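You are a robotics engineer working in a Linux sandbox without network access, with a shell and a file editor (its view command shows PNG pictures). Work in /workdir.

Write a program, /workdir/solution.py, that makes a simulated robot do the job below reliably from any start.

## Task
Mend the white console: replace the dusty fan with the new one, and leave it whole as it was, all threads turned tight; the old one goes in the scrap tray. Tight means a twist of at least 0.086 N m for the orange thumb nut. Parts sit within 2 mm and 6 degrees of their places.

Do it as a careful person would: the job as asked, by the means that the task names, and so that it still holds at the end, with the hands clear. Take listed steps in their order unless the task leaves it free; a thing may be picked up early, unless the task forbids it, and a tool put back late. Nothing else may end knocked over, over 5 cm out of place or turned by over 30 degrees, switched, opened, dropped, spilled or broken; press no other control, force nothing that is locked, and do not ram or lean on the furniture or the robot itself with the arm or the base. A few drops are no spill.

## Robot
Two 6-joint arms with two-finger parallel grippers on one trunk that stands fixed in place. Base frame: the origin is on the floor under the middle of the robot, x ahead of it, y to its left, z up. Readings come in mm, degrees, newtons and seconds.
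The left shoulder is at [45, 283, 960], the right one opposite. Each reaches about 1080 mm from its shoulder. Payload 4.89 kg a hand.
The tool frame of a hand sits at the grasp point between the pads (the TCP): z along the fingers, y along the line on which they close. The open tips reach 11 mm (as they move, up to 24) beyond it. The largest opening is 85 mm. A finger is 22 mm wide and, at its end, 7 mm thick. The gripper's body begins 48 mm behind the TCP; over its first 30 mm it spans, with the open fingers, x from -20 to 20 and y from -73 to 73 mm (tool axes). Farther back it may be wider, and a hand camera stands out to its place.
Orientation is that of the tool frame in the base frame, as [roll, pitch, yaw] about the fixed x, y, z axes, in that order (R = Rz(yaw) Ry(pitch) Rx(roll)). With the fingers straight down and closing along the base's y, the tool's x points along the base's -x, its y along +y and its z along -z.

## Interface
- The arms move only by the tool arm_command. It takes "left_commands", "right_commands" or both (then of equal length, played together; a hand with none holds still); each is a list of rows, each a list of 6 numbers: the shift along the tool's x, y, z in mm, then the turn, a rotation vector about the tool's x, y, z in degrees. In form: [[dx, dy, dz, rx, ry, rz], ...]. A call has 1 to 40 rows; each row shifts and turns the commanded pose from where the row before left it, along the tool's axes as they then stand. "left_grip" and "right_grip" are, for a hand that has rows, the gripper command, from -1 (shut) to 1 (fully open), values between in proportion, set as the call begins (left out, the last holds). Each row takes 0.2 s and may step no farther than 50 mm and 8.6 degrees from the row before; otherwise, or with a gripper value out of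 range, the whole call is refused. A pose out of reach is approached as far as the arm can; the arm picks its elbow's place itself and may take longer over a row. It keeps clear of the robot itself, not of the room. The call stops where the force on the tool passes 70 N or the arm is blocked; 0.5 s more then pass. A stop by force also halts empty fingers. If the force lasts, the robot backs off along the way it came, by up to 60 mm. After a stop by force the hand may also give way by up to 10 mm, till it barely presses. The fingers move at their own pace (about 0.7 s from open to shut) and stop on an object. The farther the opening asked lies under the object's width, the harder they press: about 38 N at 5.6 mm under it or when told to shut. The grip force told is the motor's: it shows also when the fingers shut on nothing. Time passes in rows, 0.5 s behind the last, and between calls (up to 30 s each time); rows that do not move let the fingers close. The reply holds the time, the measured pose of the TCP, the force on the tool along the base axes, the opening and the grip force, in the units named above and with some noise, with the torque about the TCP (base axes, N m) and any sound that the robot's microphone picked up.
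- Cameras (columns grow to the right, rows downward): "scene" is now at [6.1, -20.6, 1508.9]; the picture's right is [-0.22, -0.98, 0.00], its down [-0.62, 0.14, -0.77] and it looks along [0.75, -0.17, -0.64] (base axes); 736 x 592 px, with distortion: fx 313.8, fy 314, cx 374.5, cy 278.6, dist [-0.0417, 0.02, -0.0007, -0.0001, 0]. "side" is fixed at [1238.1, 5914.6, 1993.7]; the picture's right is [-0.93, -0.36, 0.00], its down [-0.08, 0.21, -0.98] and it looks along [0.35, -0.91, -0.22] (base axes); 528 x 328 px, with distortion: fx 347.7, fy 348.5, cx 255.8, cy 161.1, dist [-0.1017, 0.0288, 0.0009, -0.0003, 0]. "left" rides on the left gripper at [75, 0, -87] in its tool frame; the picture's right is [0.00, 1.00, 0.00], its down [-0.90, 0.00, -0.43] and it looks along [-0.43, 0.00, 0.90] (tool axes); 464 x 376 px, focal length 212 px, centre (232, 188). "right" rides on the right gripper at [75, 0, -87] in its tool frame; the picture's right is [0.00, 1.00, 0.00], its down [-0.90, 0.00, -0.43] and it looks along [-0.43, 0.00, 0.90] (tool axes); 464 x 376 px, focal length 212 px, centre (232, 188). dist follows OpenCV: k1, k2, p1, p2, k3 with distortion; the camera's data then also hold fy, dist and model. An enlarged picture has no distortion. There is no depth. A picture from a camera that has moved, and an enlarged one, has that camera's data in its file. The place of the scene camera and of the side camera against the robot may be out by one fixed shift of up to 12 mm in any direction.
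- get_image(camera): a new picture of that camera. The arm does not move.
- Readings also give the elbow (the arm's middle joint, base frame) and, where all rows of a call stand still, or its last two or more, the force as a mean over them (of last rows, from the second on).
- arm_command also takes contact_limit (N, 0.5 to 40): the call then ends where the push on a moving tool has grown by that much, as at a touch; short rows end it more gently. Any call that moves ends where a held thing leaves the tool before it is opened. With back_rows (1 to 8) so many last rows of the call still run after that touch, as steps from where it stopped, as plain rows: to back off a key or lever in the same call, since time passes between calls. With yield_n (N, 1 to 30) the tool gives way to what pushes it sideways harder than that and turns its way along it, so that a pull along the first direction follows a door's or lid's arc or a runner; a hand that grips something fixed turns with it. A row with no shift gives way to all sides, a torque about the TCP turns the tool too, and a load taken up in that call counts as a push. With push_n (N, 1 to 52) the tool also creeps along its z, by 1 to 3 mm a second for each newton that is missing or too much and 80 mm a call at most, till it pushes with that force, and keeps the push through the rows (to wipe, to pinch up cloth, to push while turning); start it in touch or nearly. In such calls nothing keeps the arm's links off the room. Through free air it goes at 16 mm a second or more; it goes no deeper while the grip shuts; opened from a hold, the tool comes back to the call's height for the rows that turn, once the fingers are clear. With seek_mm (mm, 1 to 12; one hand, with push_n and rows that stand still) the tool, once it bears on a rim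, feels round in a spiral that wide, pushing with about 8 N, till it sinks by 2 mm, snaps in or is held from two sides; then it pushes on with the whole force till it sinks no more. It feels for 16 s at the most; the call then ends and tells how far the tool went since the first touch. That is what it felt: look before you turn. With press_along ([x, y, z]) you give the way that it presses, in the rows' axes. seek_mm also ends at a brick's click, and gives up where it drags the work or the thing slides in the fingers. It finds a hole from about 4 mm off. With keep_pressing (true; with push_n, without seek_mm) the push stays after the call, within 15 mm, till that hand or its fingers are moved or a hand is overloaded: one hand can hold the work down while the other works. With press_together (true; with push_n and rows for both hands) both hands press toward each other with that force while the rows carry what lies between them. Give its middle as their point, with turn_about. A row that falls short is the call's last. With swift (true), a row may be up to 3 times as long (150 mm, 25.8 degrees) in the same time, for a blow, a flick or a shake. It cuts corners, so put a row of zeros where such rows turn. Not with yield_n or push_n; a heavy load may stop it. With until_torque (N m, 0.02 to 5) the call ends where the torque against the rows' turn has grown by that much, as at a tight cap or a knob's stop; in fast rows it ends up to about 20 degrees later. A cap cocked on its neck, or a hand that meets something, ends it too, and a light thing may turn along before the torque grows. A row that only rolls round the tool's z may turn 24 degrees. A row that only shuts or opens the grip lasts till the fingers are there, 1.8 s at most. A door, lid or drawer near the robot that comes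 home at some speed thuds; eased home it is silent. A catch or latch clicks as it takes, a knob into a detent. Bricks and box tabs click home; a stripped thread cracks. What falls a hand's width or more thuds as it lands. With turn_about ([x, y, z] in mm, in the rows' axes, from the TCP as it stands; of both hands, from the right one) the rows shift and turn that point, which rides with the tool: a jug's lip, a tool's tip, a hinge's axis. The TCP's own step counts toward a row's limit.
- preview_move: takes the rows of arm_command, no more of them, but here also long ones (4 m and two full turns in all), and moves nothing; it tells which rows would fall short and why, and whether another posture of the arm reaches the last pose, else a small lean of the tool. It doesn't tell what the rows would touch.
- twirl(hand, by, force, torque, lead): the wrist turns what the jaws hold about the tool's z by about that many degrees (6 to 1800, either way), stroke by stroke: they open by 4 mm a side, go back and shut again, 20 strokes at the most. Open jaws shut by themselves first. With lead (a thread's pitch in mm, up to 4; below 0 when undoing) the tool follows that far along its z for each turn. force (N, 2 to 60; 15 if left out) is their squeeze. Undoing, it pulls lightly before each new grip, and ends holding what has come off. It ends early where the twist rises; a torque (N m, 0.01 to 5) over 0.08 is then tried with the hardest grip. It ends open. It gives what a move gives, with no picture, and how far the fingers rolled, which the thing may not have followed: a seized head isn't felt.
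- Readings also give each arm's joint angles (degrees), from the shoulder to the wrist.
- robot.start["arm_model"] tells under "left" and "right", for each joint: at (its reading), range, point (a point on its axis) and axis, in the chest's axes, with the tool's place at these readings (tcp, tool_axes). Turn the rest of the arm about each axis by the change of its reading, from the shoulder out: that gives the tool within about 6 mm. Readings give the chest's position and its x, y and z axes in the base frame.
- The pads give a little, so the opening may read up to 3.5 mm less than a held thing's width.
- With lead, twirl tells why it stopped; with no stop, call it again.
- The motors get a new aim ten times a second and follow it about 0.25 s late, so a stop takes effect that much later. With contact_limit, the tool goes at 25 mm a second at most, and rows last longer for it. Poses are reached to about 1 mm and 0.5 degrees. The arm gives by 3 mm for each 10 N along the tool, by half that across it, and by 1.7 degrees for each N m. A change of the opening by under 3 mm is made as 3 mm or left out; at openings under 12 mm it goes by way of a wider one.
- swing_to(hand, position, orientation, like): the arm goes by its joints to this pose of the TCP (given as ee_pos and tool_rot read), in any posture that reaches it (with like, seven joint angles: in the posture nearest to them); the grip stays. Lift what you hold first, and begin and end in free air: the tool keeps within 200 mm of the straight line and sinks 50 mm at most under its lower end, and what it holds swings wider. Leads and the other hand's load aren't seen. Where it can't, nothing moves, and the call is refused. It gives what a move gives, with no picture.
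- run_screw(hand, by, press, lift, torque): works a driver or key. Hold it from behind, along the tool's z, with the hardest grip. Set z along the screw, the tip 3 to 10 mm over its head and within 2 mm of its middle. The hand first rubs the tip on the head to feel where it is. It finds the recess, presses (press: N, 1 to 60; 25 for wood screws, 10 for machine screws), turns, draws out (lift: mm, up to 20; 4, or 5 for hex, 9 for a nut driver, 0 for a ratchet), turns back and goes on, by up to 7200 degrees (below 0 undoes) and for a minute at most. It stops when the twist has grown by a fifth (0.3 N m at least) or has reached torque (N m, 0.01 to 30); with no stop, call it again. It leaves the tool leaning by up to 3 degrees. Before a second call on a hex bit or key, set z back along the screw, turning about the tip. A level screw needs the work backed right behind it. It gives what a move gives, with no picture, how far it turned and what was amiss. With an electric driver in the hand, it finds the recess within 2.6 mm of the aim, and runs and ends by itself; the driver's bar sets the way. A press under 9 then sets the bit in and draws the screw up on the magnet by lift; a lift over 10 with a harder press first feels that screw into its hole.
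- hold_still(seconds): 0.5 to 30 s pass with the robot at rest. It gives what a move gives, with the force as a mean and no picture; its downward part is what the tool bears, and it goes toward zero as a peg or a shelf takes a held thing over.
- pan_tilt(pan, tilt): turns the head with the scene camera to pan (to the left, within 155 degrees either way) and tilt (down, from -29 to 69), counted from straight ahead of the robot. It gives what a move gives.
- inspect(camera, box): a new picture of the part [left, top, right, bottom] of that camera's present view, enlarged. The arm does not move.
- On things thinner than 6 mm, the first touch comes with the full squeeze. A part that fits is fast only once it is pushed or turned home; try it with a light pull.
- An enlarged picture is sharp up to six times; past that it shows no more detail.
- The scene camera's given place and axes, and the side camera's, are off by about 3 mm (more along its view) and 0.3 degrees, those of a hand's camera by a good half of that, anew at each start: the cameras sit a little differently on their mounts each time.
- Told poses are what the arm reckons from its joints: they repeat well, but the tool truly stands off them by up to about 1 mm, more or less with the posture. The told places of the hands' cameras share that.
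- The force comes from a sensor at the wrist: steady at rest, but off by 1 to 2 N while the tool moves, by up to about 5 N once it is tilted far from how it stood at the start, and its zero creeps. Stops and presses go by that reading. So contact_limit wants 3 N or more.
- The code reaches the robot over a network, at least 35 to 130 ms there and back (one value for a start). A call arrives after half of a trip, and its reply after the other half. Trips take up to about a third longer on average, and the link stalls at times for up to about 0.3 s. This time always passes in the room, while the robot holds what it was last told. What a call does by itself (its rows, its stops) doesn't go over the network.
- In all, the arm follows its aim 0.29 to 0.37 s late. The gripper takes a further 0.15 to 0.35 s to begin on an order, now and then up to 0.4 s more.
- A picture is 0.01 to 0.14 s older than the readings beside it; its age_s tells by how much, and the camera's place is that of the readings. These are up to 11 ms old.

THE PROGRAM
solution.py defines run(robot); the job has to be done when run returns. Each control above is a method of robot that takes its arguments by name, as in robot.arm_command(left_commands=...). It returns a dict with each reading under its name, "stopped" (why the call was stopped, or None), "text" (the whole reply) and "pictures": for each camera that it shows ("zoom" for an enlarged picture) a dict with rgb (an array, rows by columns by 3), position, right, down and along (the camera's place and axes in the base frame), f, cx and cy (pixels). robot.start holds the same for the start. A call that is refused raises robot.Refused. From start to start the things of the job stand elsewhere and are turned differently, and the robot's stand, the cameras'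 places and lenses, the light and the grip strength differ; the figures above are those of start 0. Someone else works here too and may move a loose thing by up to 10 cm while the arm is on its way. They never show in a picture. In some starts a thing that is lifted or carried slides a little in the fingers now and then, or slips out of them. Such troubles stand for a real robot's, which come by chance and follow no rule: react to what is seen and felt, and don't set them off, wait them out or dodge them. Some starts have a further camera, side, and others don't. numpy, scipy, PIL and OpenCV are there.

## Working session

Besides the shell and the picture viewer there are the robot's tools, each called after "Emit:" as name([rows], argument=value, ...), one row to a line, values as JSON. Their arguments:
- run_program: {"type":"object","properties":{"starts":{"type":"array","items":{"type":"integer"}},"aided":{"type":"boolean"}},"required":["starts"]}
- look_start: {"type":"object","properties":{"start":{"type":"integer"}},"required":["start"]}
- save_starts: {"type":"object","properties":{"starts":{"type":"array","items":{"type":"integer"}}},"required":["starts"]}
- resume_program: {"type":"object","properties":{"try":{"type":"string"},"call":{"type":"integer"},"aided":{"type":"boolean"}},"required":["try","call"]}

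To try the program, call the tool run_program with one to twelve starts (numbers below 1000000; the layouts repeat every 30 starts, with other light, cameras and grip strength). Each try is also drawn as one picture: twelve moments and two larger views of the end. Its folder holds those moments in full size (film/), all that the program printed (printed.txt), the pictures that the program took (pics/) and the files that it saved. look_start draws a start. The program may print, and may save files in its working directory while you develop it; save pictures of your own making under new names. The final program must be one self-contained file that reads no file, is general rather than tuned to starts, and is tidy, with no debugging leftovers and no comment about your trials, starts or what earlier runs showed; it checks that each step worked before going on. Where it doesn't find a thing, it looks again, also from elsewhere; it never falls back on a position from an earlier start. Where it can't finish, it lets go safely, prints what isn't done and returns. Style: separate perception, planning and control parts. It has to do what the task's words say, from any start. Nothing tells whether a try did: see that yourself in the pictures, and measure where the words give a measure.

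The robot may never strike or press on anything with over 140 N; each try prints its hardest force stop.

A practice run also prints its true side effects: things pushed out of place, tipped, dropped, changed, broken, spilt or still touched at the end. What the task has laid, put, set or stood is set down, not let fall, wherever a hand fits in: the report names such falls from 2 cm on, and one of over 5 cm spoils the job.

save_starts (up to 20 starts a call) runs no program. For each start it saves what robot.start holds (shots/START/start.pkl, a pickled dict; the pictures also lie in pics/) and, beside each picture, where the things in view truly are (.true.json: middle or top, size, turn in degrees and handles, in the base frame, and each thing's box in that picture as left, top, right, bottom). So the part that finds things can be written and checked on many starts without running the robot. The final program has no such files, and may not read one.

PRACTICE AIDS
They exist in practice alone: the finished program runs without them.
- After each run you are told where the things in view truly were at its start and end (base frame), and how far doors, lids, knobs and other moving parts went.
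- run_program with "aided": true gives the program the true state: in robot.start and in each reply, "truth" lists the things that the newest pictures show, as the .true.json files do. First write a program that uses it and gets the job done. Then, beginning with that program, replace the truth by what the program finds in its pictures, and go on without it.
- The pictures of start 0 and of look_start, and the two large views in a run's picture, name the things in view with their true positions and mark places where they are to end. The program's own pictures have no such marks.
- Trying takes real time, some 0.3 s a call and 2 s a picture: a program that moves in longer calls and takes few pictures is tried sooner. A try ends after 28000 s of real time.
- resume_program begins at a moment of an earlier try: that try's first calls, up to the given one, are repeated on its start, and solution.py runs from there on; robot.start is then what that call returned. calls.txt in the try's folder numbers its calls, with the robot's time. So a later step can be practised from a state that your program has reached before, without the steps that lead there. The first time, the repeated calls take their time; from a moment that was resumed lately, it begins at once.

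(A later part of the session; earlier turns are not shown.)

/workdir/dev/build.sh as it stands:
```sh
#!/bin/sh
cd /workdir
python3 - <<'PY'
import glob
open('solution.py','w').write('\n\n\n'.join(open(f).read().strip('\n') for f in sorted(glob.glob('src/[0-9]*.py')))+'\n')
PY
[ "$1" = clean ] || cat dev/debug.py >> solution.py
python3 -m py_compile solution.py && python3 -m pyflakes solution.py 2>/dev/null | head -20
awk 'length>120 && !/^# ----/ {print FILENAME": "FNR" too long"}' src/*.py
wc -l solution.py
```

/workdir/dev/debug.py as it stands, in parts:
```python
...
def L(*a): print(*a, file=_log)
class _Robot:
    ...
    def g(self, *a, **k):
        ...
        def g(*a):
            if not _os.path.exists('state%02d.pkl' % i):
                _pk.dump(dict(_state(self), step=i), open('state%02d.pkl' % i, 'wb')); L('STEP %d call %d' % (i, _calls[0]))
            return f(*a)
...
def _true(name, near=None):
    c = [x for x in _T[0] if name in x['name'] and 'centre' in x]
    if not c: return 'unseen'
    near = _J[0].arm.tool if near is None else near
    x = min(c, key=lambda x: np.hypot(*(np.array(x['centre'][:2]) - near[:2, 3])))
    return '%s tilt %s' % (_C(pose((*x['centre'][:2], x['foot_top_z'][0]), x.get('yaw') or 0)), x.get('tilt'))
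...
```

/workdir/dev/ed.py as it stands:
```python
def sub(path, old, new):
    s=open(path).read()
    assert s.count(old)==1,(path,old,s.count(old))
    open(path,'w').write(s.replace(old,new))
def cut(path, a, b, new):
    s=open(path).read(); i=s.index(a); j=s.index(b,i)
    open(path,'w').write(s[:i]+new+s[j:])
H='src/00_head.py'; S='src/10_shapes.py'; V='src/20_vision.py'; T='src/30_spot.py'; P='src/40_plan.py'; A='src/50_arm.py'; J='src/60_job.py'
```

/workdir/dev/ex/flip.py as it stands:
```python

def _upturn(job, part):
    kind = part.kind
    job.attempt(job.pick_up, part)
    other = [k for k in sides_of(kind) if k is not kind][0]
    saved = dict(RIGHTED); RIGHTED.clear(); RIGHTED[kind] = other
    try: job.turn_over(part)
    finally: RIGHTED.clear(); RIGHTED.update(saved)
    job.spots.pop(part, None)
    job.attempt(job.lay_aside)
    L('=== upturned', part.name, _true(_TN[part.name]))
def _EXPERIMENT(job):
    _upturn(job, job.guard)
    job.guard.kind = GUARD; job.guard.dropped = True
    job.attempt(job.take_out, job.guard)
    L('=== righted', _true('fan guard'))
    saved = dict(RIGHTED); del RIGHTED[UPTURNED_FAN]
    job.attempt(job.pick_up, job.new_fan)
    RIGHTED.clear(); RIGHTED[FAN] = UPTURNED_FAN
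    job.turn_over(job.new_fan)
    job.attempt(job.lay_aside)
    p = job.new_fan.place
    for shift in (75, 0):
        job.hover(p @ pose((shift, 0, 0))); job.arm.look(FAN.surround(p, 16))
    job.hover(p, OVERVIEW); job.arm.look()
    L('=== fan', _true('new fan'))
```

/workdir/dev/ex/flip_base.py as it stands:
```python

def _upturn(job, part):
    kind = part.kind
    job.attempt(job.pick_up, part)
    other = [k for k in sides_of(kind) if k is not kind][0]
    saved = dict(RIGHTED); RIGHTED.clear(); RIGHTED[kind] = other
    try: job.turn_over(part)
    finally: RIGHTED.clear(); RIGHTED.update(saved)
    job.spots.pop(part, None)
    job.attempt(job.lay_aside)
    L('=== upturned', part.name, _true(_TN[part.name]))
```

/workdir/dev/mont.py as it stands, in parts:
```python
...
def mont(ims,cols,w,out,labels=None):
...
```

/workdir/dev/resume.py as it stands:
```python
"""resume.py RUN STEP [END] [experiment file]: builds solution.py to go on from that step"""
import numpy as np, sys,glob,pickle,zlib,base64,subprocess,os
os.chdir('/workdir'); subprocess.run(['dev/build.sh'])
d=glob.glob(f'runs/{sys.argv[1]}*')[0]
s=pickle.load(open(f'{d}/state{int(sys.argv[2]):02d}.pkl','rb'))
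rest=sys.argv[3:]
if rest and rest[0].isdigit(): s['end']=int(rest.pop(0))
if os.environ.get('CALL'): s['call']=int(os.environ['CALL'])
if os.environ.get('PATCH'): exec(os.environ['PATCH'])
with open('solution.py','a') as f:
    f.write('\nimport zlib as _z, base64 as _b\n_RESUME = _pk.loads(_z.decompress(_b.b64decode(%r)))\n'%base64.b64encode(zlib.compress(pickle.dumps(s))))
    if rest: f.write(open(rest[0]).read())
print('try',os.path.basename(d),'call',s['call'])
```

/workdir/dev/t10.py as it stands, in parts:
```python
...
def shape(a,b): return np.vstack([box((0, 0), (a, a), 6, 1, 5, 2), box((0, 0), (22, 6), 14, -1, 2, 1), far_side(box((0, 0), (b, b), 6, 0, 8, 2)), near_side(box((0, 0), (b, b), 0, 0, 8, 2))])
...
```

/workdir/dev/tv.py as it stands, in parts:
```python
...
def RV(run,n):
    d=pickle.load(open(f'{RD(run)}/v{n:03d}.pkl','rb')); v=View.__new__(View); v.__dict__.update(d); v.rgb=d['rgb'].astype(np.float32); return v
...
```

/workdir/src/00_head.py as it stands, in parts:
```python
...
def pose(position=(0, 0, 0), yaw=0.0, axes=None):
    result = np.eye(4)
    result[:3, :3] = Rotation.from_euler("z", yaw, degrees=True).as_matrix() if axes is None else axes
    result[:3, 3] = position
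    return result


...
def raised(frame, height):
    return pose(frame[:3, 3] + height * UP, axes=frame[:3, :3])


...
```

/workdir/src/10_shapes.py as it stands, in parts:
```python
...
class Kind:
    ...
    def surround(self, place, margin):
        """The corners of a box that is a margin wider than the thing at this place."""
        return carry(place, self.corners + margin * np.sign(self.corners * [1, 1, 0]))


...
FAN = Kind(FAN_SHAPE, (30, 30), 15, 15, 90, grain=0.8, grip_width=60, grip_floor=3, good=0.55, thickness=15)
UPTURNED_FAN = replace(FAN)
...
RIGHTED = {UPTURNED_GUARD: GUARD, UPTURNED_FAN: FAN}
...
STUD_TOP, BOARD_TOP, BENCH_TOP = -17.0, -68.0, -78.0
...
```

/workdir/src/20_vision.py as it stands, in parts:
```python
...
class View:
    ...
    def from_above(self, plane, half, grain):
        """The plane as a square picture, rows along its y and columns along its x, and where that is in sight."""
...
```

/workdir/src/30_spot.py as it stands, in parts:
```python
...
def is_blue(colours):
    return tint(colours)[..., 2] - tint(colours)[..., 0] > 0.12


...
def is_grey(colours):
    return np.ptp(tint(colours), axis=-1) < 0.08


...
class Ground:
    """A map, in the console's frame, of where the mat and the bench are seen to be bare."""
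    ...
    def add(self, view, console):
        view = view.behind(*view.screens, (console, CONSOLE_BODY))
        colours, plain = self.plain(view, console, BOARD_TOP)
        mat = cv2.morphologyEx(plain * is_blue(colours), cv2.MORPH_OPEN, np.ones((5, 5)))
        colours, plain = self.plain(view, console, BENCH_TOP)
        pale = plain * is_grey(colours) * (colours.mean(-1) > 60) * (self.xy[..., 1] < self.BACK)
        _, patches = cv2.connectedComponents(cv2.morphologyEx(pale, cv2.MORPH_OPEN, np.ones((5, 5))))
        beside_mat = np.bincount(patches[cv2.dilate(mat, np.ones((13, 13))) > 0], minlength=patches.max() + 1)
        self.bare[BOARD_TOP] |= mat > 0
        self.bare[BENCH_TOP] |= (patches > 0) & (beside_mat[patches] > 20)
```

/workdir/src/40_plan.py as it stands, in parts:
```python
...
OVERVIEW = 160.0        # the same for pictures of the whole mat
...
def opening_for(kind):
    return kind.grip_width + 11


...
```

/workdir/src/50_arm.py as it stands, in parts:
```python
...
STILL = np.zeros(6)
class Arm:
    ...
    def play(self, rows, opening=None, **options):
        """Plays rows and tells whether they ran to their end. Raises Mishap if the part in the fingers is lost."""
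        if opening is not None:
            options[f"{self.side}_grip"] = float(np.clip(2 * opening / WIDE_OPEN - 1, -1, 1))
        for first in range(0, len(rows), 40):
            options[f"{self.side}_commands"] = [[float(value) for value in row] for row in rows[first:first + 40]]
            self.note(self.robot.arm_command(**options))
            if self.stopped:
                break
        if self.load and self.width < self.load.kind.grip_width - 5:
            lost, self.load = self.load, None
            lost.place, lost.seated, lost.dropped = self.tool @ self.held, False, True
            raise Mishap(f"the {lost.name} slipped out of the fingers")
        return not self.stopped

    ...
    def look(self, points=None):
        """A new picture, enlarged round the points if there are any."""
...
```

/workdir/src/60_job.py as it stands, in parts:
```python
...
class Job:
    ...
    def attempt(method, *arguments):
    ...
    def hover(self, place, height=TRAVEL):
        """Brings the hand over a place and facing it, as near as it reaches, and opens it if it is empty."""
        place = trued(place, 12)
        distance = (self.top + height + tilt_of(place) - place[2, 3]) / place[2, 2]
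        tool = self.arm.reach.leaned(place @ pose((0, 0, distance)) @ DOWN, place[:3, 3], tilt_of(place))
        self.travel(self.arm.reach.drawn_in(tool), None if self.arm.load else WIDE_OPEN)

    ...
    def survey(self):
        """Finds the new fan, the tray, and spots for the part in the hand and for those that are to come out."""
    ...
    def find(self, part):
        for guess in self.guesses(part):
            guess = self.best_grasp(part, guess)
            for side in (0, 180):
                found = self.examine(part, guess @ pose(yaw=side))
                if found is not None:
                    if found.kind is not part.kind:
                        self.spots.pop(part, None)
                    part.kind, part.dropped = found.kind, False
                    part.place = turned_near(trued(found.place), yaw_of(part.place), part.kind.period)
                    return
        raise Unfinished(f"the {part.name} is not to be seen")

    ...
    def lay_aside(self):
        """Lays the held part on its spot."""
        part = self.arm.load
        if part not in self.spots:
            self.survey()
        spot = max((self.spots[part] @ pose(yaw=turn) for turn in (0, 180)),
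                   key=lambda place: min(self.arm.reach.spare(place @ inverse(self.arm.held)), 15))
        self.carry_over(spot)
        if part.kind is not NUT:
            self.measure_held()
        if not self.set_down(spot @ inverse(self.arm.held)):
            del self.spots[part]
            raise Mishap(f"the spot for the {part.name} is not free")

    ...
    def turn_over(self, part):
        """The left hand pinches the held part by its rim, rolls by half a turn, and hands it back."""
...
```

```bash
cd /workdir && cut -c1-230 runs/045_start73/log.txt | grep -v "TRUE [^fo]" | grep -v "fan hatch" | sed -n '151,400p' | grep -v "    fit v.* GUARD\|view"
```

```text
  #196 t415  n24 {'_limit': 6} [-417.32   49.36  -42.4 ] y-30.31 t0.33 j126 F [-0.4, -0.4, 0.8] Tz 0.0 w 66.4 0.1 
  #197 t417  n5 {'_limit': 6} [-417.7    49.27  -54.3 ] y-30.31 t0.33 j126 F [-0.1, -0.4, 0.6] Tz 0.0 w 66.4 0.1 
  #198 t418  n1 {'t_grip': 0.33} [-417.7    49.41  -54.2 ] y-30.31 t0.33 j126 F [0.1, -0.3, 0.7] Tz 0.0 w 56.4 0.0 
  #199 t420  n1 {'t_grip': -1.0} [-417.7    49.42  -53.9 ] y-30.31 t0.33 j126 F [-0.2, -0.2, 0.4] Tz -0.01 w 55.6 42.4 
      TRUE fan guard [-417.24   49.45  -77.  ] y148.89 t0.13 tilt 180 {}
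    held [  0.46   0.    -0.17  -0.47   0.   180.  ]
  #200 t422  n6 {'_limit': 16.0} [-417.46   49.65  -40.9 ] y-30.31 t0.33 j126 F [-0.2, -0.2, -0.5] Tz -0.02 w 55.6 42.7 
      TRUE fan guard [-417.22   49.47  -64.  ] y148.89 t0.13 tilt 180 {}
  #201 t424  n3 {} [-417.31   49.52   50.9 ] y-30.31 t0.33 j126 F [-0.1, -0.2, -0.1] Tz -0.02 w 55.6 42.1 
      TRUE fan guard [-417.07   49.62   28.  ] y148.89 t0.13 tilt 180 {}
turn_over guard t424 #201
present guard t424 #201
  #202 t427  n10 {} [-417.45   49.81   51.3 ] y-166.11 t0.13 j-98 F [-0.1, -0.5, 0.1] Tz -0.03 w 55.6 43.2 
      TRUE fan guard [-417.77   50.33   28.  ] y13.89 t0.13 tilt 180 {}
  #203 t429  n8 {} [-160.35  -28.04   99.91] y-165.94 t24.91 j-126 F [1.2, -1.0, 0.6] Tz 0.0 w 55.6 42.1 
      TRUE fan guard [-168.26  -29.99   65.73] y13.89 t0.13 tilt 155 {}
measure_held  t429 #203
    fit v14 UPTURNED_GUARD [-169.98  -30.33   78.79] y-166.33 t25.31 vs guess [-0.15  0.09  0.09  0.03 -0.25 -0.37] q [0.77, 0.76, 0.76, 0.76] seen 1.00 0.6s
    held [ 0.31  0.09 -0.07  0.03 -0.55 -0.37]
  #205 t432 LEFT n5 {} [-698.46  212.4   334.08] y109.09 t0.23 [ -52.  -15.    0.  102.   87.   90. -168.] F [0.4, -0.1, -0.5] FR [1.3, -1.0, 1.1] w 20.0 0.0 
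  #206 t434 LEFT n11 {'t_grip': -0.48} [-446.13  -98.01  332.7 ] y103.89 t0.12 [   8.  -23.    0.  107.   84.   90. -113.] F [0.6, -0.1, 0.1] FR [1.4, -1.1, 0.7] w 22.8 0.0 
  #207 t437 LEFT n9 {} [-233.11  -45.61  120.26] y103.49 t64.59 [   8.   28.    0.  140.  231.   69. -100.] F [1.4, 0.3, 0.0] FR [1.2, -0.9, 0.6] w 22.8 0.1 
      TRUE fan guard [-167.55  -29.28   66.73] y13.89 t0.13 tilt 155 {}
  #208 t440 LEFT n9 {'_limit': 6} [-202.36  -37.99  104.6 ] y104.09 t64.59 [ 10.  32.   0. 135. 231.  71. -99.] F [1.4, 0.0, -0.2] FR [1.3, -0.9, 0.9] w 22.8 0.0 
  #209 t441 LEFT n1 {'t_grip': -0.92} [-202.36  -38.13  104.7 ] y104.09 t64.29 [ 10.  32.   0. 135. 230.  72. -99.] F [1.3, 0.2, 0.0] FR [1.2, -1.0, 0.5] w 4.0 0.4 
  #210 t442 LEFT n1 {'t_grip': -1.0} [-202.15  -38.06  105.  ] y103.99 t64.39 [ 10.  32.   0. 135. 230.  72. -99.] F [2.1, -0.2, 1.4] FR [0.3, 0.1, -0.8] w 2.0 36.3 
  #211 t444  n1 {'t_grip': 0.48} [-160.56  -27.4   100.11] y-165.94 t24.81 j-126 F [1.2, -0.8, 0.8] Tz 0.01 w 62.8 0.1 
      TRUE fan guard [-168.96  -29.28   65.73] y13.89 t0.13 tilt 155 {}
  #212 t445  n3 {} [-132.37  -20.63  164.16] y-165.94 t24.81 j-128 F [0.7, -0.5, 0.7] Tz 0.0 w 62.8 0.0 
  #213 t448 LEFT n8 {} [-202.43  -37.92  104.9 ] y-76.01 t64.69 [ 10.  32.   0. 135. 231.  71.  81.] F [1.6, 0.3, -0.2] FR [0.9, -0.6, 0.5] w 2.0 36.8 
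      TRUE fan guard [-164.71  -29.27   72.72] y14.89 t0.13 tilt 26 {}
take_back guard t448 #213
  #214 t449  n2 {'t_grip': 1.0} [-125.84  -18.22  174.34] y-165.94 t25.61 j-128 F [1.0, -1.3, 1.3] Tz -0.04 w 84.8 0.0 
  #216 t451  n4 {'t_grip': -0.32} [-150.04  -24.82  128.89] y-165.44 t26.12 j-128 F [1.2, -1.3, 1.2] Tz -0.02 w 29.2 0.2 
  #217 t452  n2 {'_limit': 6} [-149.91  -24.84  120.79] y-165.95 t26.12 j-127 F [1.3, -1.0, 1.6] Tz 0.01 w 29.2 0.1 
  #218 t454  n5 {'_limit': 6} [-155.24  -26.33  110.3 ] y-165.95 t26.02 j-127 F [1.6, -1.0, 1.2] Tz 0.01 w 29.2 0.0 
  #219 t455  n1 {'t_grip': -0.54} [-155.31  -26.26  110.2 ] y-165.95 t26.02 j-127 F [1.7, -1.0, 1.3] Tz 0.01 w 19.2 0.1 
  #220 t457  n1 {'t_grip': -1.0} [-155.31  -26.26  110.3 ] y-165.95 t26.02 j-127 F [1.5, -1.2, 1.1] Tz 0.0 w 17.6 42.8 
  #221 t458 LEFT n1 {'t_grip': -0.53} [-202.5   -37.84  105.3 ] y-76.01 t64.59 [ 10.  32.   0. 135. 230.  71.  81.] F [1.6, 0.2, -0.5] FR [1.4, -1.1, 1.1] w 20.0 0.1 
      TRUE fan guard [-165.42  -28.57   72.72] y14.89 t0.13 tilt 26 {}
  #222 t459 LEFT n2 {} [-232.55  -46.32  119.36] y-76.01 t64.59 [  8.  28.   0. 140. 231.  70.  80.] F [1.7, -0.3, -0.6] FR [1.3, -0.8, 0.9] w 20.0 0.1 
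  #223 t462 LEFT n9 {} [-444.22  -98.22  335.  ] y-75.91 t0.21 [  8. -23.   0. 107.  84.  90.  68.] F [0.9, -0.1, -0.5] FR [1.3, -0.5, 1.0] w 20.0 0.0 
  #224 t465 LEFT n11 {} [-699.45  211.98  334.39] y-135.11 t0.45 [-52. -15.   0. 102.  87.  90. -52.] F [0.3, -0.1, -0.4] FR [1.2, -1.0, 0.8] w 20.0 0.1 
  #225 t467  n6 {} [-167.5   -29.66   50.93] y-165.21 t0.23 j-117 F [0.1, -0.5, 0.2] Tz 0.0 w 0.0 32.1 stopped in row 6 the held thing left the tool
      TRUE fan guard [-164.28  -52.85  -67.24] y12.89 t0.13 tilt 176 {}
      TRUE orange thumb nut [-158.66  -72.66  -67.21] y-48.11 t0.13 tilt 4 {}
      TRUE orange thumb nut [-164.21  -20.32  -67.29] y-47.11 t0.13 tilt 5 {}
!! turn_over Mishap the guard slipped out of the fingers
!! take Mishap the guard slipped out of the fingers
!! take_out Mishap the guard slipped out of the fingers
take_out guard t467 #225
take guard t467 #225
find guard t467 #225
  #226 t469  n9 {} [-167.5   -29.8    50.73] y-0.11 t0.14 j78 F [-0.1, 0.0, 0.8] Tz 0.0 w 0.0 32.4 
      TRUE fan guard [-164.27  -52.85  -65.24] y12.89 t0.13 tilt 180 {}
      TRUE orange thumb nut [-157.95  -71.95  -67.22] y-48.11 t0.13 tilt 0 {}
      TRUE orange thumb nut [-164.21  -20.32  -67.29] y-47.11 t0.13 tilt 3 {}
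  #227 t471  n5 {'t_grip': 1.0} [-167.25  -28.98  160.63] y-0.01 t0.31 j78 F [0.0, -0.5, -0.1] Tz 0.0 w 85.2 0.2 
examine guard t471 #228
  #229 t479  n5 {'t_grip': 1.0} [-90.16 -34.9   49.41] y13.59 t0.12 j58 F [0.3, -0.5, 0.6] Tz -0.01 w 85.2 0.1 
  #231 t480  n4 {'t_grip': 1.0} [-160.55  -52.51   50.96] y13.59 t0.27 j63 F [0.4, -0.4, 0.5] Tz -0.01 w 85.2 0.1 
    fit v17 UPTURNED_GUARD [-163.16  -52.16  -65.7 ] y13.10 t0.12 vs guess [-1.59  0.52 11.95 -0.   -0.02 -0.28] q [0.82, 0.82, 0.82, 0.82] seen 1.00 0.7s
    fit v18 UPTURNED_GUARD [-163.24  -52.49  -65.4 ] y13.10 t0.42 vs guess [-1.74  0.22 12.24 -0.06 -0.51 -0.29] q [0.86, 0.86, 0.86, 0.86] seen 1.00 0.7s
close_on guard t480 #232
  #233 t486  n3 {'t_grip': 0.55} [-163.59  -51.59   50.26] y13.09 t0.27 j64 F [0.0, -0.5, 0.3] Tz -0.01 w 66.4 0.1 
  #234 t491  n21 {'_limit': 6} [-163.58  -51.59  -31.94] y13.09 t0.27 j64 F [0.2, 0.0, 0.9] Tz 0.01 w 66.4 0.1 
  #235 t492  n5 {'_limit': 6} [-163.45  -50.9   -40.44] y13.09 t0.17 j64 F [0.6, 0.5, 4.4] Tz 0.02 w 66.8 1.7 
      TRUE fan guard [-164.27  -52.85  -66.24] y11.89 t0.13 tilt 177 {}
      TRUE orange thumb nut [-158.66  -72.66  -67.21] y-48.11 t0.13 tilt 3 {}
  #236 t494  n1 {'t_grip': 0.33} [-163.59  -50.75  -38.24] y13.09 t0.53 j64 F [0.7, 1.8, 7.8] Tz -0.02 w 57.6 4.3 
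      TRUE fan guard [-164.27  -51.43  -66.24] y11.89 t0.13 tilt 179 {}
      TRUE orange thumb nut [-157.95  -71.95  -67.22] y-48.11 t0.13 tilt 3 {}
  #237 t496  n1 {'t_grip': -1.0} [-163.16  -51.31  -36.24] y13.09 t0.29 j64 F [-2.2, -1.4, 13.6] Tz -0.03 w 0.0 34.3 
      TRUE fan guard [-167.79  -33.76  -75.26] y8.89 t0.13 tilt 161 {}
      TRUE orange thumb nut [-157.95  -71.95  -67.22] y-49.11 t0.13 tilt 0 {}
      TRUE orange thumb nut [-164.2   -16.08  -67.3 ] y-45.11 t0.13 tilt 0 {}
  #238 t498  n1 {'t_grip': 0.55} [-163.23  -51.66  -35.24] y13.09 t0.29 j64 F [0.0, -0.3, -0.1] Tz -0.01 w 66.0 0.1 
      TRUE fan guard [-171.28  -16.07  -71.29] y9.89 t0.13 tilt 174 {}
      TRUE orange thumb nut [-154.45  -91.05  -67.19] y-55.11 t0.13 tilt 0 {}
      TRUE orange thumb nut [-162.76   -1.94  -67.33] y-50.11 t0.13 tilt 1 {}
!! close_on Mishap the fingers did not get hold of the guard
!! take Mishap the fingers did not get hold of the guard
!! take_out Mishap the fingers did not get hold of the guard
take_out guard t498 #238
take guard t498 #238
find guard t498 #238
examine guard t498 #238
  #239 t500  n3 {} [-162.68  -50.97   43.46] y12.99 t0.13 j64 F [0.0, -0.4, -0.2] Tz -0.02 w 66.0 0.1 
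  #240 t501  n2 {} [-163.38  -51.94   50.06] y12.99 t0.29 j64 F [-0.2, 0.0, 0.3] Tz -0.02 w 66.0 0.2 
  #241 t503  n4 {'t_grip': 1.0} [-90.16 -35.04  50.41] y13.09 t0.07 j59 F [-0.6, 0.3, 0.1] Tz 0.0 w 85.2 0.1 
  #243 t504  n4 {'t_grip': 1.0} [-162.88  -51.73   50.16] y12.99 t0.07 j64 F [-0.1, -0.1, -0.2] Tz 0.0 w 85.2 0.1 
    fit v19 UPTURNED_GUARD [-157.68  -37.19  -67.12] y23.65 t15.14 vs guess [  8.88  13.64  10.56 -11.24 -10.22   9.51] q [0.24, 0.23, 0.22, 0.22] seen 1.00 0.6s
    fit v20 UPTURNED_GUARD [-158.31  -37.72  -63.28] y18.38 t9.79 vs guess [ 8.14 13.27 14.4   1.83 -9.75  5.38] q [0.26, 0.23, 0.23, 0.23] seen 1.00 0.6s
examine guard t504 #244
  #245 t510  n8 {} [-163.02  -51.73   50.26] y-166.41 t0.42 j-116 F [0.3, 0.1, 0.2] Tz -0.02 w 85.2 0.1 
  #246 t512  n4 {'t_grip': 1.0} [-235.89  -69.13   50.91] y-167.11 t0.15 j-110 F [0.0, -0.2, 0.6] Tz -0.01 w 85.2 0.2 
  #248 t513  n4 {'t_grip': 1.0} [-163.02  -53.01   49.86] y-167.11 t0.25 j-116 F [-0.1, 0.5, 0.2] Tz -0.01 w 85.2 0.0 
    fit v21 UPTURNED_GUARD [-158.98  -37.79  -69.11] y-170.40 t16.23 vs guess [ -7.48 -13.36   8.57  15.99   2.42  -3.88] q [0.22, 0.21, 0.2, 0.2] seen 1.00 0.7s
    fit v22 UPTURNED_GUARD [-165.96  -40.35  -69.61] y-165.23 t16.16 vs guess [ -0.1  -12.44   8.05  16.09   0.3    1.66] q [0.23, 0.23, 0.23, 0.21] seen 1.00 0.7s
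  #250 t520  n9 {} [-163.24  -52.93   49.56] y-0.21 t0.22 j77 F [0.1, -0.3, -0.2] Tz 0.0 w 85.2 0.1 
  #251 t521  n5 {'t_grip': 1.0} [-162.77  -51.76  160.56] y-0.01 t0.13 j77 F [-0.4, 0.2, -0.3] Tz -0.01 w 85.2 0.0 
    fit v23 UPTURNED_GUARD [-170.81  -15.05  -66.93] y9.88 t5.36 vs guess [28.81 38.55 10.77  4.24 -3.51 10.  ] q [0.91, 0.91, 0.89, 0.66] seen 1.00 1.5s
examine guard t521 #252
  #253 t528  n5 {'t_grip': 1.0} [-96.32  -2.22  50.27] y10.09 t0.21 j63 F [0.2, -0.2, 0.0] Tz -0.01 w 85.2 0.1 
  #255 t530  n4 {'t_grip': 1.0} [-170.8   -14.03   49.91] y10.09 t0.11 j68 F [0.4, 0.2, 0.1] Tz 0.0 w 85.2 0.0 
    fit v24 UPTURNED_GUARD [-171.01  -15.38  -66.82] y10.00 t6.21 vs guess [-0.5  -0.47 10.87  4.88 -4.05  0.31] q [0.79, 0.79, 0.79, 0.79] seen 1.00 0.7s
    fit v25 UPTURNED_GUARD [-170.66  -15.28  -66.88] y9.86 t6.49 vs guess [-0.13 -0.43 10.81  4.68 -4.69  0.18] q [0.85, 0.85, 0.85, 0.85] seen 1.00 0.7s
close_on guard t530 #256
  #257 t535  n3 {'t_grip': 0.55} [-173.06  -18.4    54.42] y9.90 t6.37 j69 F [-0.2, 0.4, 0.3] Tz -0.03 w 66.0 0.1 
  #258 t540  n22 {'_limit': 6} [-172.42  -17.49  -32.58] y9.90 t6.37 j69 F [-0.1, 0.0, 0.0] Tz 0.01 w 66.0 0.2 
  #259 t542  n3 {} [-172.71  -18.2   -32.58] y9.70 t6.86 j69 F [0.2, 0.5, 0.7] Tz -0.01 w 66.0 0.0 
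  #260 t544  n5 {'_limit': 6} [-172.44  -17.22  -43.58] y9.80 t6.86 j69 F [-0.4, 0.4, 0.5] Tz -0.01 w 66.0 0.0 
  #261 t545  n1 {'t_grip': 0.33} [-172.44  -17.22  -43.48] y9.80 t6.86 j69 F [-0.3, 0.3, 0.4] Tz -0.01 w 57.2 0.0 
  #262 t547  n1 {'t_grip': -1.0} [-172.44  -17.22  -43.18] y9.80 t6.86 j69 F [-0.5, 0.0, 0.4] Tz 0.0 w 55.6 42.0 
      TRUE fan guard [-171.99  -15.36  -71.29] y9.89 t0.13 tilt 173 {}
      TRUE orange thumb nut [-162.05   -1.23  -67.33] y-50.11 t0.13 tilt 0 {}
    held [   0.06    0.     -0.69   -0.49   -0.   -180.  ]
  #263 t549  n6 {'_limit': 16.0} [-172.35  -16.99  -29.69] y9.80 t6.86 j69 F [-0.3, 0.2, -0.2] Tz -0.03 w 55.6 42.7 
      TRUE fan guard [-171.97  -15.34  -58.29] y9.89 t0.13 tilt 173 {}
  #264 t550  n3 {} [-171.23  -17.14   50.61] y9.80 t6.86 j69 F [-0.4, 0.6, -0.9] Tz -0.03 w 55.6 42.1 
      TRUE fan guard [-170.42  -15.21   22.71] y9.89 t0.13 tilt 173 {}
  #265 t552  n3 {} [-169.6   -14.53   50.11] y9.49 t0.02 j69 F [0.1, 0.0, -0.4] Tz -0.01 w 55.6 41.6 
      TRUE fan guard [-169.71  -14.49   26.71] y9.89 t0.13 tilt 179 {}
turn_over guard t552 #265
present guard t552 #265
  #266 t554  n8 {} [-169.38  -14.45   50.21] y-165.71 t0.19 j-116 F [-0.3, -0.1, 0.0] Tz 0.0 w 55.6 42.8 
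      TRUE fan guard [-169.71  -14.49   26.71] y-165.11 t0.13 tilt 179 {}
  #267 t556  n6 {} [-160.56  -27.4   101.31] y-166.04 t25.51 j-126 F [1.5, -0.6, 0.3] Tz 0.02 w 55.6 42.2 
      TRUE fan guard [-167.55  -29.28   66.73] y-166.11 t0.13 tilt 155 {}
measure_held  t556 #267
    fit v26 UPTURNED_GUARD [-170.05  -29.97   79.71] y-165.78 t25.02 vs guess [-0.45  0.12  0.5   0.17  0.03  0.19] q [0.76, 0.76, 0.76, 0.76] seen 1.00 0.6s
    held [-0.38  0.12 -0.19  0.17  0.35  0.19]
  #269 t558 LEFT n5 {} [-699.38  211.77  334.79] y108.69 t0.63 [ -52.  -15.    0.  102.   87.   90. -168.] F [0.3, -0.4, -0.6] FR [1.4, -0.5, 0.4] w 20.0 0.1 
  #270 t561 LEFT n11 {'t_grip': -0.48} [-443.79  -97.66  334.5 ] y104.29 t0.37 [   8.  -23.    0.  107.   84.   90. -112.] F [0.7, -0.1, -0.2] FR [1.1, -0.5, 0.9] w 22.8 0.0 
  #271 t564 LEFT n9 {} [-232.68  -44.19  121.76] y104.59 t64.89 [   8.   28.    0.  140.  232.   70. -100.] F [1.4, -0.2, 0.5] FR [1.1, -0.6, 0.4] w 22.8 0.0 
  #272 t566 LEFT n9 {'_limit': 6} [-202.43  -38.34  105.2 ] y104.09 t64.89 [ 10.  33.   0. 135. 231.  72. -99.] F [1.7, 0.2, 0.1] FR [0.9, -1.0, 0.4] w 22.8 0.0 
  #273 t568 LEFT n1 {'t_grip': -0.92} [-202.5   -38.41  105.3 ] y104.09 t64.89 [ 10.  33.   0. 135. 231.  72. -99.] F [1.4, 0.1, 0.0] FR [0.9, -0.7, 0.7] w 4.0 0.0 
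  #274 t569 LEFT n1 {'t_grip': -1.0} [-202.36  -38.41  105.6 ] y104.09 t64.99 [ 10.  33.   0. 135. 231.  72. -99.] F [2.2, -0.4, 1.2] FR [0.2, -0.3, -0.9] w 2.0 36.7 
  #275 t570  n1 {'t_grip': 0.48} [-160.63  -27.04  101.51] y-166.04 t25.51 j-126 F [0.8, -0.5, 0.9] Tz 0.0 w 62.8 0.1 
      TRUE fan guard [-167.55  -29.28   65.73] y-166.11 t0.13 tilt 155 {}
  #276 t572  n3 {} [-130.88  -19.85  164.55] y-166.04 t25.51 j-128 F [0.8, -0.4, 1.0] Tz 0.02 w 62.8 0.0 
  #277 t574 LEFT n8 {} [-202.79  -37.99  104.4 ] y-76.01 t64.99 [ 10.  33.   0. 135. 231.  71.  81.] F [1.9, -0.2, 0.1] FR [0.8, -0.5, 1.0] w 2.0 36.9 
      TRUE fan guard [-164.71  -29.27   72.72] y-166.11 t0.13 tilt 25 {}
take_back guard t574 #277
  #278 t576  n2 {'t_grip': 1.0} [-127.12  -19.49  174.35] y-166.24 t25.22 j-128 F [0.9, -0.6, 0.7] Tz 0.0 w 84.8 0.2 
  #280 t578  n4 {'t_grip': -0.32} [-150.96  -25.03  129.09] y-165.94 t25.31 j-127 F [1.1, -0.9, 0.9] Tz 0.0 w 28.9 0.1 
  #281 t580  n3 {'_limit': 6} [-150.2   -25.68  121.29] y-165.64 t25.02 j-127 F [1.0, -0.9, 1.3] Tz 0.0 w 28.9 0.0 
  #282 t581  n5 {'_limit': 6} [-154.95  -26.47  110.7 ] y-165.54 t25.02 j-127 F [0.6, -0.9, 1.3] Tz 0.0 w 28.9 0.1 
  #283 t583  n1 {'t_grip': -0.54} [-154.88  -26.4   110.7 ] y-165.54 t25.02 j-127 F [0.6, -1.0, 1.5] Tz -0.01 w 20.0 0.0 
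  #284 t584  n1 {'t_grip': -1.0} [-154.81  -26.61  110.7 ] y-165.54 t25.02 j-127 F [0.2, -2.2, 1.6] Tz 0.02 w 17.6 43.0 
  #285 t586 LEFT n1 {'t_grip': -0.53} [-202.86  -37.92  104.4 ] y-76.01 t64.99 [ 10.  33.   0. 135. 231.  71.  81.] F [2.0, -0.1, 0.4] FR [0.7, -0.9, 1.4] w 20.0 0.1 
      TRUE fan guard [-164.71  -29.27   72.72] y-166.11 t0.13 tilt 25 {}
  #286 t587 LEFT n2 {} [-233.18  -46.25  119.86] y-76.01 t64.99 [  8.  28.   0. 140. 232.  70.  80.] F [1.5, -0.3, -0.3] FR [1.1, -0.8, 1.7] w 20.0 0.0 
  #287 t589 LEFT n9 {} [-445.64  -99.21  334.  ] y-76.21 t0.32 [  8. -23.   0. 107.  84.  90.  67.] F [0.3, -0.5, 0.2] FR [0.9, -1.2, 1.1] w 20.0 0.1 
  #288 t592 LEFT n11 {} [-699.95  210.92  331.69] y-134.91 t0.39 [-52. -15.   0. 102.  87.  90. -52.] F [0.7, -0.1, 0.0] FR [0.3, -0.3, 1.4] w 20.0 0.1 
  #289 t594  n5 {} [-167.08  -29.1    50.13] y-166.11 t0.29 j-116 F [-0.6, 0.2, 0.3] Tz 0.0 w 17.6 42.7 
      TRUE fan guard [-167.62  -29.36   21.73] y-166.11 t0.13 tilt 1 {}
lay_aside  t594 #289
survey  t594 #289
  #290 t596  n9 {} [-166.8   -29.24   49.83] y-0.21 t0.32 j78 F [-0.5, 0.2, 0.3] Tz -0.01 w 17.6 43.1 
      TRUE fan guard [-166.21  -29.36   21.73] y-1.11 t0.13 tilt 0 {}
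  #291 t598  n5 {} [-129.3     0.22  160.02] y-0.11 t0.19 j76 F [-0.8, 0.1, -0.1] Tz -0.02 w 17.6 42.8 
      TRUE fan guard [-129.2     0.46  131.62] y-0.11 t0.13 tilt 0 {}
  #293 t601  n8 {} [-389.82  -50.97  160.53] y0.39 t0.44 j94 F [-0.1, -0.6, 0.1] Tz -0.01 w 17.6 42.4 
      TRUE fan guard [-389.52  -51.37  132.13] y-0.11 t0.13 tilt 1 {}
  #295 t605  n16 {} [248.61 -22.64 161.94] y-0.01 t0.22 j51 F [-0.3, 0.2, 0.0] Tz -0.01 w 17.6 42.6 
      TRUE fan guard [249.06 -22.19 134.04] y-0.11 t0.13 tilt 1 {}
  #297 t610  n18 {} [-500.38    2.21  160.92] y-0.11 t0.15 j102 F [-0.3, -0.2, -0.2] Tz -0.01 w 17.6 42.6 
      TRUE fan guard [-500.43    1.88  133.22] y-0.11 t0.13 tilt 0 {}
      TRUE fan guard [-499.72    2.59  133.22] y-0.11 t0.13 tilt 0 {}
  #299 t613  n8 {} [-258.95   89.42  159.58] y-0.11 t0.09 j86 F [-0.7, 0.5, 0.0] Tz -0.01 w 17.6 42.8 
      TRUE fan guard [-258.43   89.09  131.68] y-0.11 t0.13 tilt 0 {}
  #301 t616  n9 {} [   0.3  -118.54  159.81] y-0.01 t0.01 j63 F [-0.1, -0.2, -0.2] Tz 0.0 w 17.6 43.1 
      TRUE fan guard [   0.68 -118.59  131.61] y-0.11 t0.13 tilt 0 {}
!! survey Unfinished the new fan, the scrap tray or room for the parts is not to be seen
!! lay_aside Unfinished the new fan, the scrap tray or room for the parts is not to be seen
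!! take_out Unfinished the new fan, the scrap tray or room for the parts is not to be seen
let_go  t616 #302
lay_aside  t616 #302
survey  t616 #302
  #303 t619  n6 {} [-129.86   -0.49  159.62] y-0.01 t0.19 j76 F [0.0, 0.3, -0.3] Tz -0.01 w 17.6 43.2 
      TRUE fan guard [-129.91   -0.25  131.62] y-0.11 t0.13 tilt 0 {}
      TRUE fan guard [-129.91   -0.25  131.62] y-0.11 t0.13 tilt 0 {}
  #305 t622  n8 {} [-389.53  -50.11  162.43] y-0.11 t0.56 j95 F [0.0, -0.9, 0.0] Tz 0.0 w 17.6 42.8 
      TRUE fan guard [-389.51  -49.95  134.13] y-0.11 t0.13 tilt 1 {}
    [('hatch', '[255.78 -36.36 -67.63] y-0.01 t0.04'), ('dust filter', '[-424.22  -88.25  -77.99] y-0.01 t0.04'), ('first nut', '[-160.22  -68.29  -67.85] y-0.01 t0.04'), ('second nut', '[-164.22  -20.29  -67.88] y-0.01 t0.04'), (
  #307 t624  n5 {} [-404.19   32.67   50.41] y-0.01 t0.39 j95 F [-0.3, -0.1, 0.1] Tz -0.01 w 17.6 43.0 
      TRUE fan guard [-404.38   32.62   23.01] y-0.11 t0.13 tilt 0 {}
measure_held  t624 #307
    held [ 0.6   0.1  -0.5  -0.01  0.94 -0.11]
set_down  t624 #308
  #309 t626  n4 {} [-404.52   31.91  -19.69] y0.49 t1.31 j95 F [-0.8, 0.0, 0.3] Tz 0.0 w 0.0 34.2 stopped in row 4 the held thing left the tool
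      TRUE fan guard [-404.57   16.89  -76.96] y-19.11 t0.13 tilt 0 {}
!! set_down Mishap the guard slipped out of the fingers
!! lay_aside Mishap the guard slipped out of the fingers
!! let_go Mishap the guard slipped out of the fingers
let_go  t626 #309
  #310 t628  n6 {} [-404.37   32.08  201.61] y0.49 t1.31 j95 F [-0.4, 0.3, 0.2] Tz -0.01 w 0.0 34.5 
```

```bash
cd /workdir && grep -n "view" runs/045_start73/log.txt | tail -12; python3 - <<'E'
exec(open('dev/tv.py').read())
ims=[];L=[]
for n in (28,29,31,34,35):
    v=RV('045',n); g=Ground(); g.add(v,v.console)
    m=np.zeros(g.xy.shape[:2]+(3,),np.uint8); m[g.bare[BOARD_TOP]]=(255,120,0); m[g.bare[BENCH_TOP]]=(200,200,200)
    im,seen=v.from_above(raised(v.console,BENCH_TOP),700,4)
    im=np.clip(im[:,:,::-1],0,255).astype(np.uint8)
    ims+= [np.vstack([cv2.resize(x[110:240,10:260][::-1],None,fx=3,fy=3,interpolation=0) for x in (im,m)])]; L.append(str(n))
mont(ims,3,620,'dev/t.png',L)
E
```

```text
281:  #256 view 25 zoom
309:  #268 view 26 zoom
325:  #279 view 27 zoom
345:  #292 view 28
348:  #294 view 29
351:  #296 view 30
355:  #298 view 31
358:  #300 view 32
361:  #302 view 33
371:  #304 view 34
374:  #306 view 35
379:  #308 view 36 zoom
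```

View /workdir/dev/t.png

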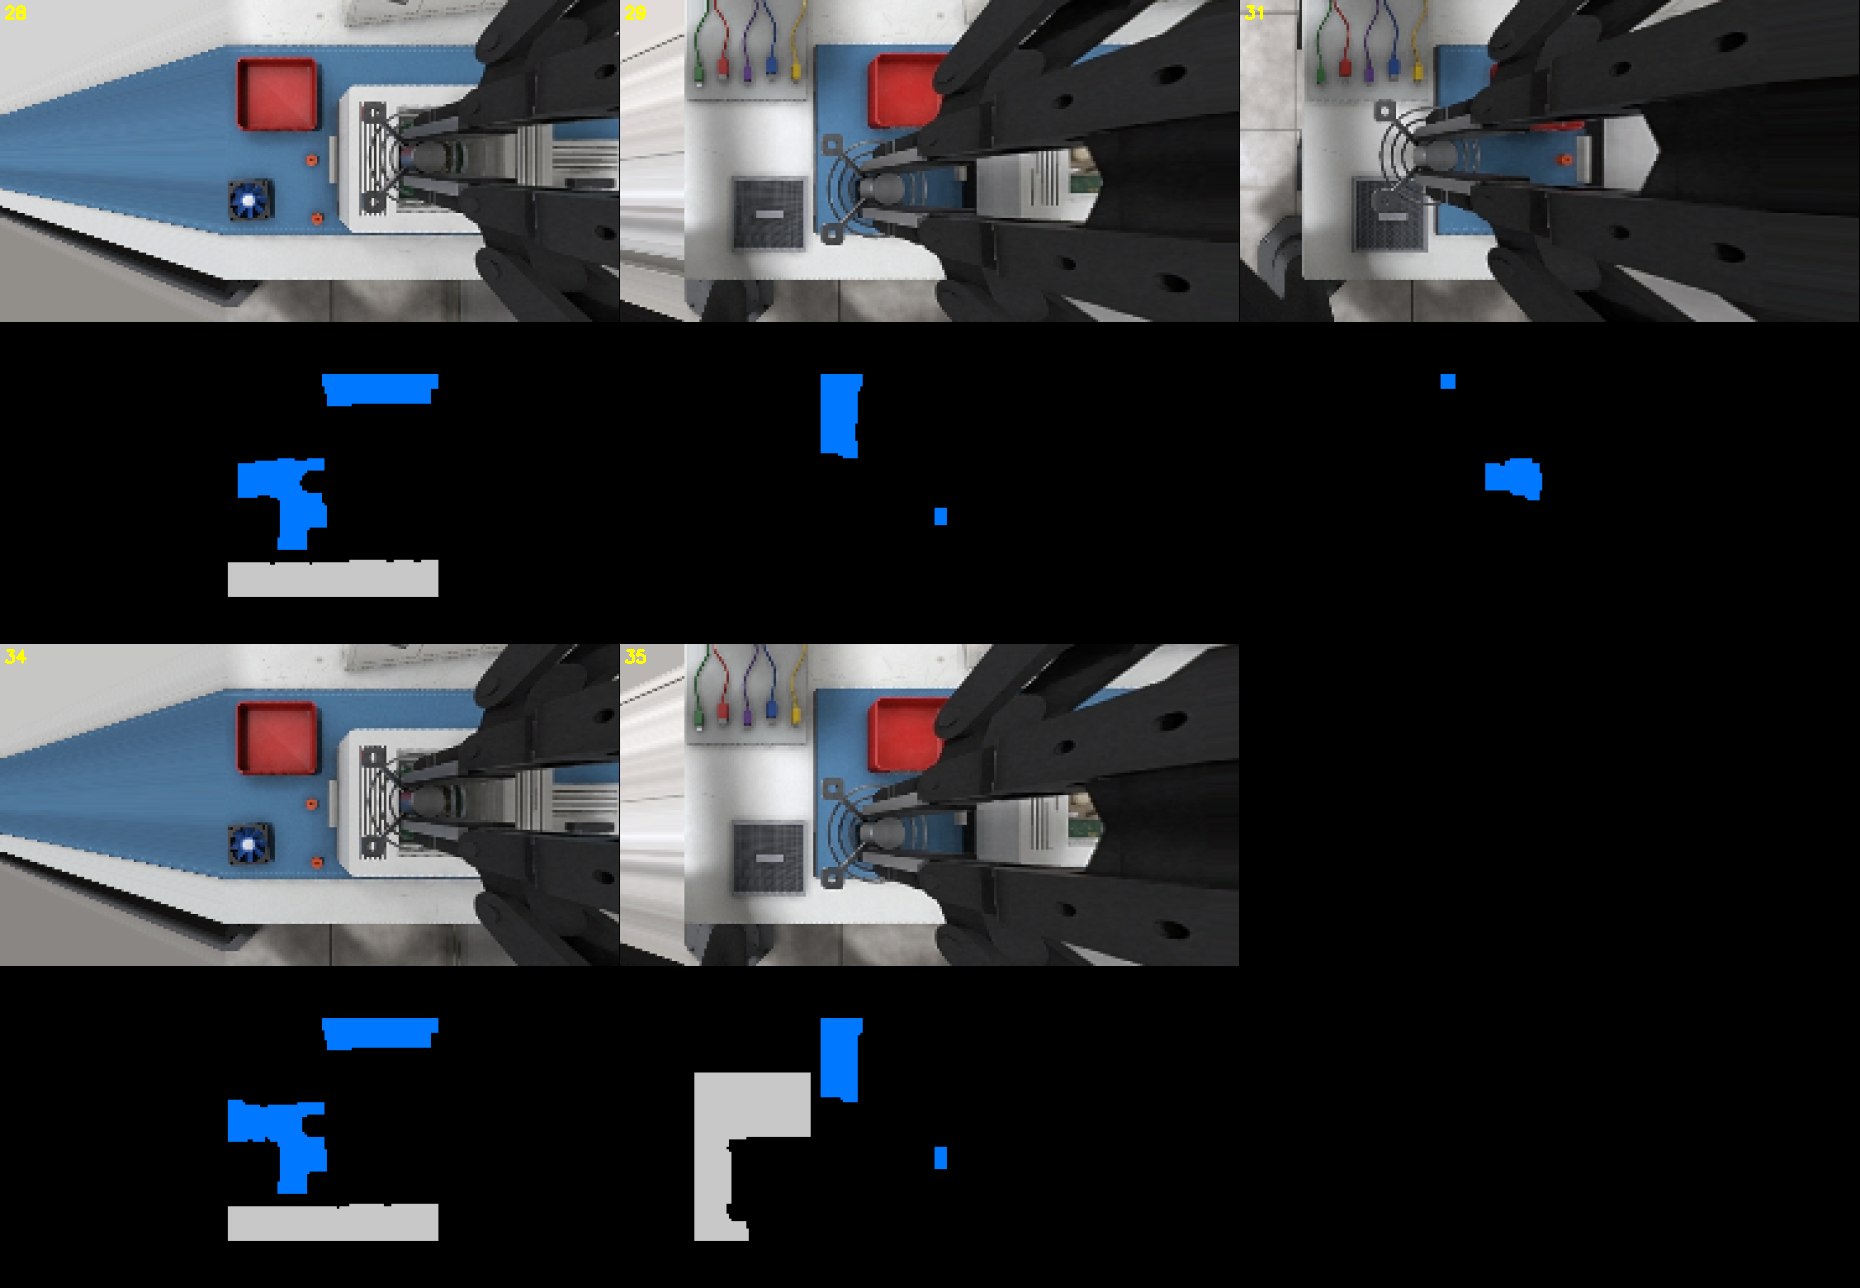

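```bash
cd /workdir && python3 - <<'E'
exec(open('dev/ed.py').read())
cut(T,'''        mat = cv2.morphologyEx(plain''','''        self.bare[BENCH_TOP] |=''','''        self.bare[BOARD_TOP] |= cv2.morphologyEx(plain * is_blue(colours), cv2.MORPH_OPEN, np.ones((5, 5))) > 0
        colours, plain = self.plain(view, console, BENCH_TOP)
        pale = plain * is_grey(colours) * (colours.mean(-1) > 60) * (self.xy[..., 1] < self.BACK)
        _, patches = cv2.connectedComponents(cv2.morphologyEx(pale, cv2.MORPH_OPEN, np.ones((5, 5))))
        known = (cv2.dilate(self.bare[BOARD_TOP].astype(np.uint8), np.ones((15, 15))) > 0) | self.bare[BENCH_TOP]
        beside_mat = np.bincount(patches[known], minlength=patches.max() + 1)
''')
sub(J,'''                    if found.kind is not part.kind:
                        self.spots.pop(part, None)
''','')
sub(J,'''        if part not in self.spots:
            self.survey()''','''        if part not in self.spots or part.kind in RIGHTED:
            self.survey()''')
sub(A,'''            lost.place, lost.seated, lost.dropped = self.tool @ self.held, False, True
''','''            lost.place, lost.seated, lost.dropped = self.tool @ self.held, False, True
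            self.play([STILL], opening=opening_for(lost.kind))
''')
E
cat dev/ex/flip_base.py > dev/ex/flip.py; cat >> dev/ex/flip.py <<'E'
def _EXPERIMENT(job):
    saved = dict(RIGHTED); del RIGHTED[UPTURNED_FAN]
    job.attempt(job.pick_up, job.new_fan)
    RIGHTED.clear(); RIGHTED[FAN] = UPTURNED_FAN
    job.turn_over(job.new_fan)
    job.attempt(job.lay_aside)
    p = job.new_fan.place
    for shift in (75, 0):
        job.hover(p @ pose((shift, 0, 0))); job.arm.look(FAN.surround(p, 16))
    job.hover(p, OVERVIEW); job.arm.look()
    L('=== fan', _true('new fan'))
E
python3 dev/resume.py 042_start73 6 dev/ex/flip.py
```

```text
1781 solution.py
try 042_start73 call 119
```

Emit:
resume_program(try="042_start73", call=119, aided=true)

```text
start 73: the program ran to its end; ended at 357 s after 55 calls; force stops 0; side effects: none; picture: runs/046_start73/film.png
truly, at the start (base frame, mm): new fan middle [520.0, 134.0, 757.0], turned 48.0 degrees; fan hatch middle [746.0, -4.0, 821.0], turned -45.0 degrees; scrap top [661.0, 216.0, 754.0], turned -45.0 degrees; yellow small plug middle [569.0, 358.0, 749.0], turned 135.0 degrees; blue flat plug middle [548.0, 391.0, 749.0], turned 135.0 degrees; purple small plug middle [513.0, 410.0, 749.0], turned 135.0 degrees; scrap tray middle [661.0, 216.0, 762.0], turned -45.0 degrees; red flat plug middle [493.0, 443.0, 749.0], turned 135.0 degrees; yellow lead middle [669.0, 458.0, 747.0]; green small plug middle [459.0, 463.0, 749.0], turned 135.0 degrees; blue lead middle [649.0, 492.0, 747.0]; purple lead middle [613.0, 510.0, 747.0]; lead mat middle [617.0, 514.0, 742.0], turned -45.0 degrees; red lead middle [594.0, 544.0, 747.0]; green lead middle [559.0, 563.0, 747.0]; yellow flat plug middle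 [770.0, 560.0, 749.0], turned -45.0 degrees
truly, at the end (base frame, mm): new fan middle [483.0, 304.0, 747.0], turned -135.0 degrees; fan guard middle [746.0, -4.0, 796.0], turned -45.0 degrees; dust filter middle [385.0, 233.0, 747.0], turned -45.0 degrees; orange thumb nut middle [585.0, 60.0, 755.0], turned -92.0 degrees; orange thumb nut middle [616.0, 98.0, 755.0], turned -92.0 degrees; fan hatch middle [902.0, -210.0, 759.0], turned -45.0 degrees; dusty fan middle [746.0, -4.0, 783.0], turned -45.0 degrees; scrap top [661.0, 216.0, 754.0], turned -45.0 degrees; yellow small plug middle [569.0, 358.0, 749.0], turned 135.0 degrees; blue flat plug middle [548.0, 391.0, 749.0], turned 135.0 degrees; purple small plug middle [513.0, 410.0, 749.0], turned 135.0 degrees; red flat plug middle [493.0, 443.0, 749.0], turned 135.0 degrees; green small plug middle [459.0, 463.0, 749.0], turned 135.0 degrees; scrap tray middle [661.0, 216.0, 762.0], turned -45.0 degrees; yellow lead middle [669.0, 458.0, 747.0]; purple lead middle [613.0, 510.0, 747.0]
time 357.1 calls 174 views 10
```

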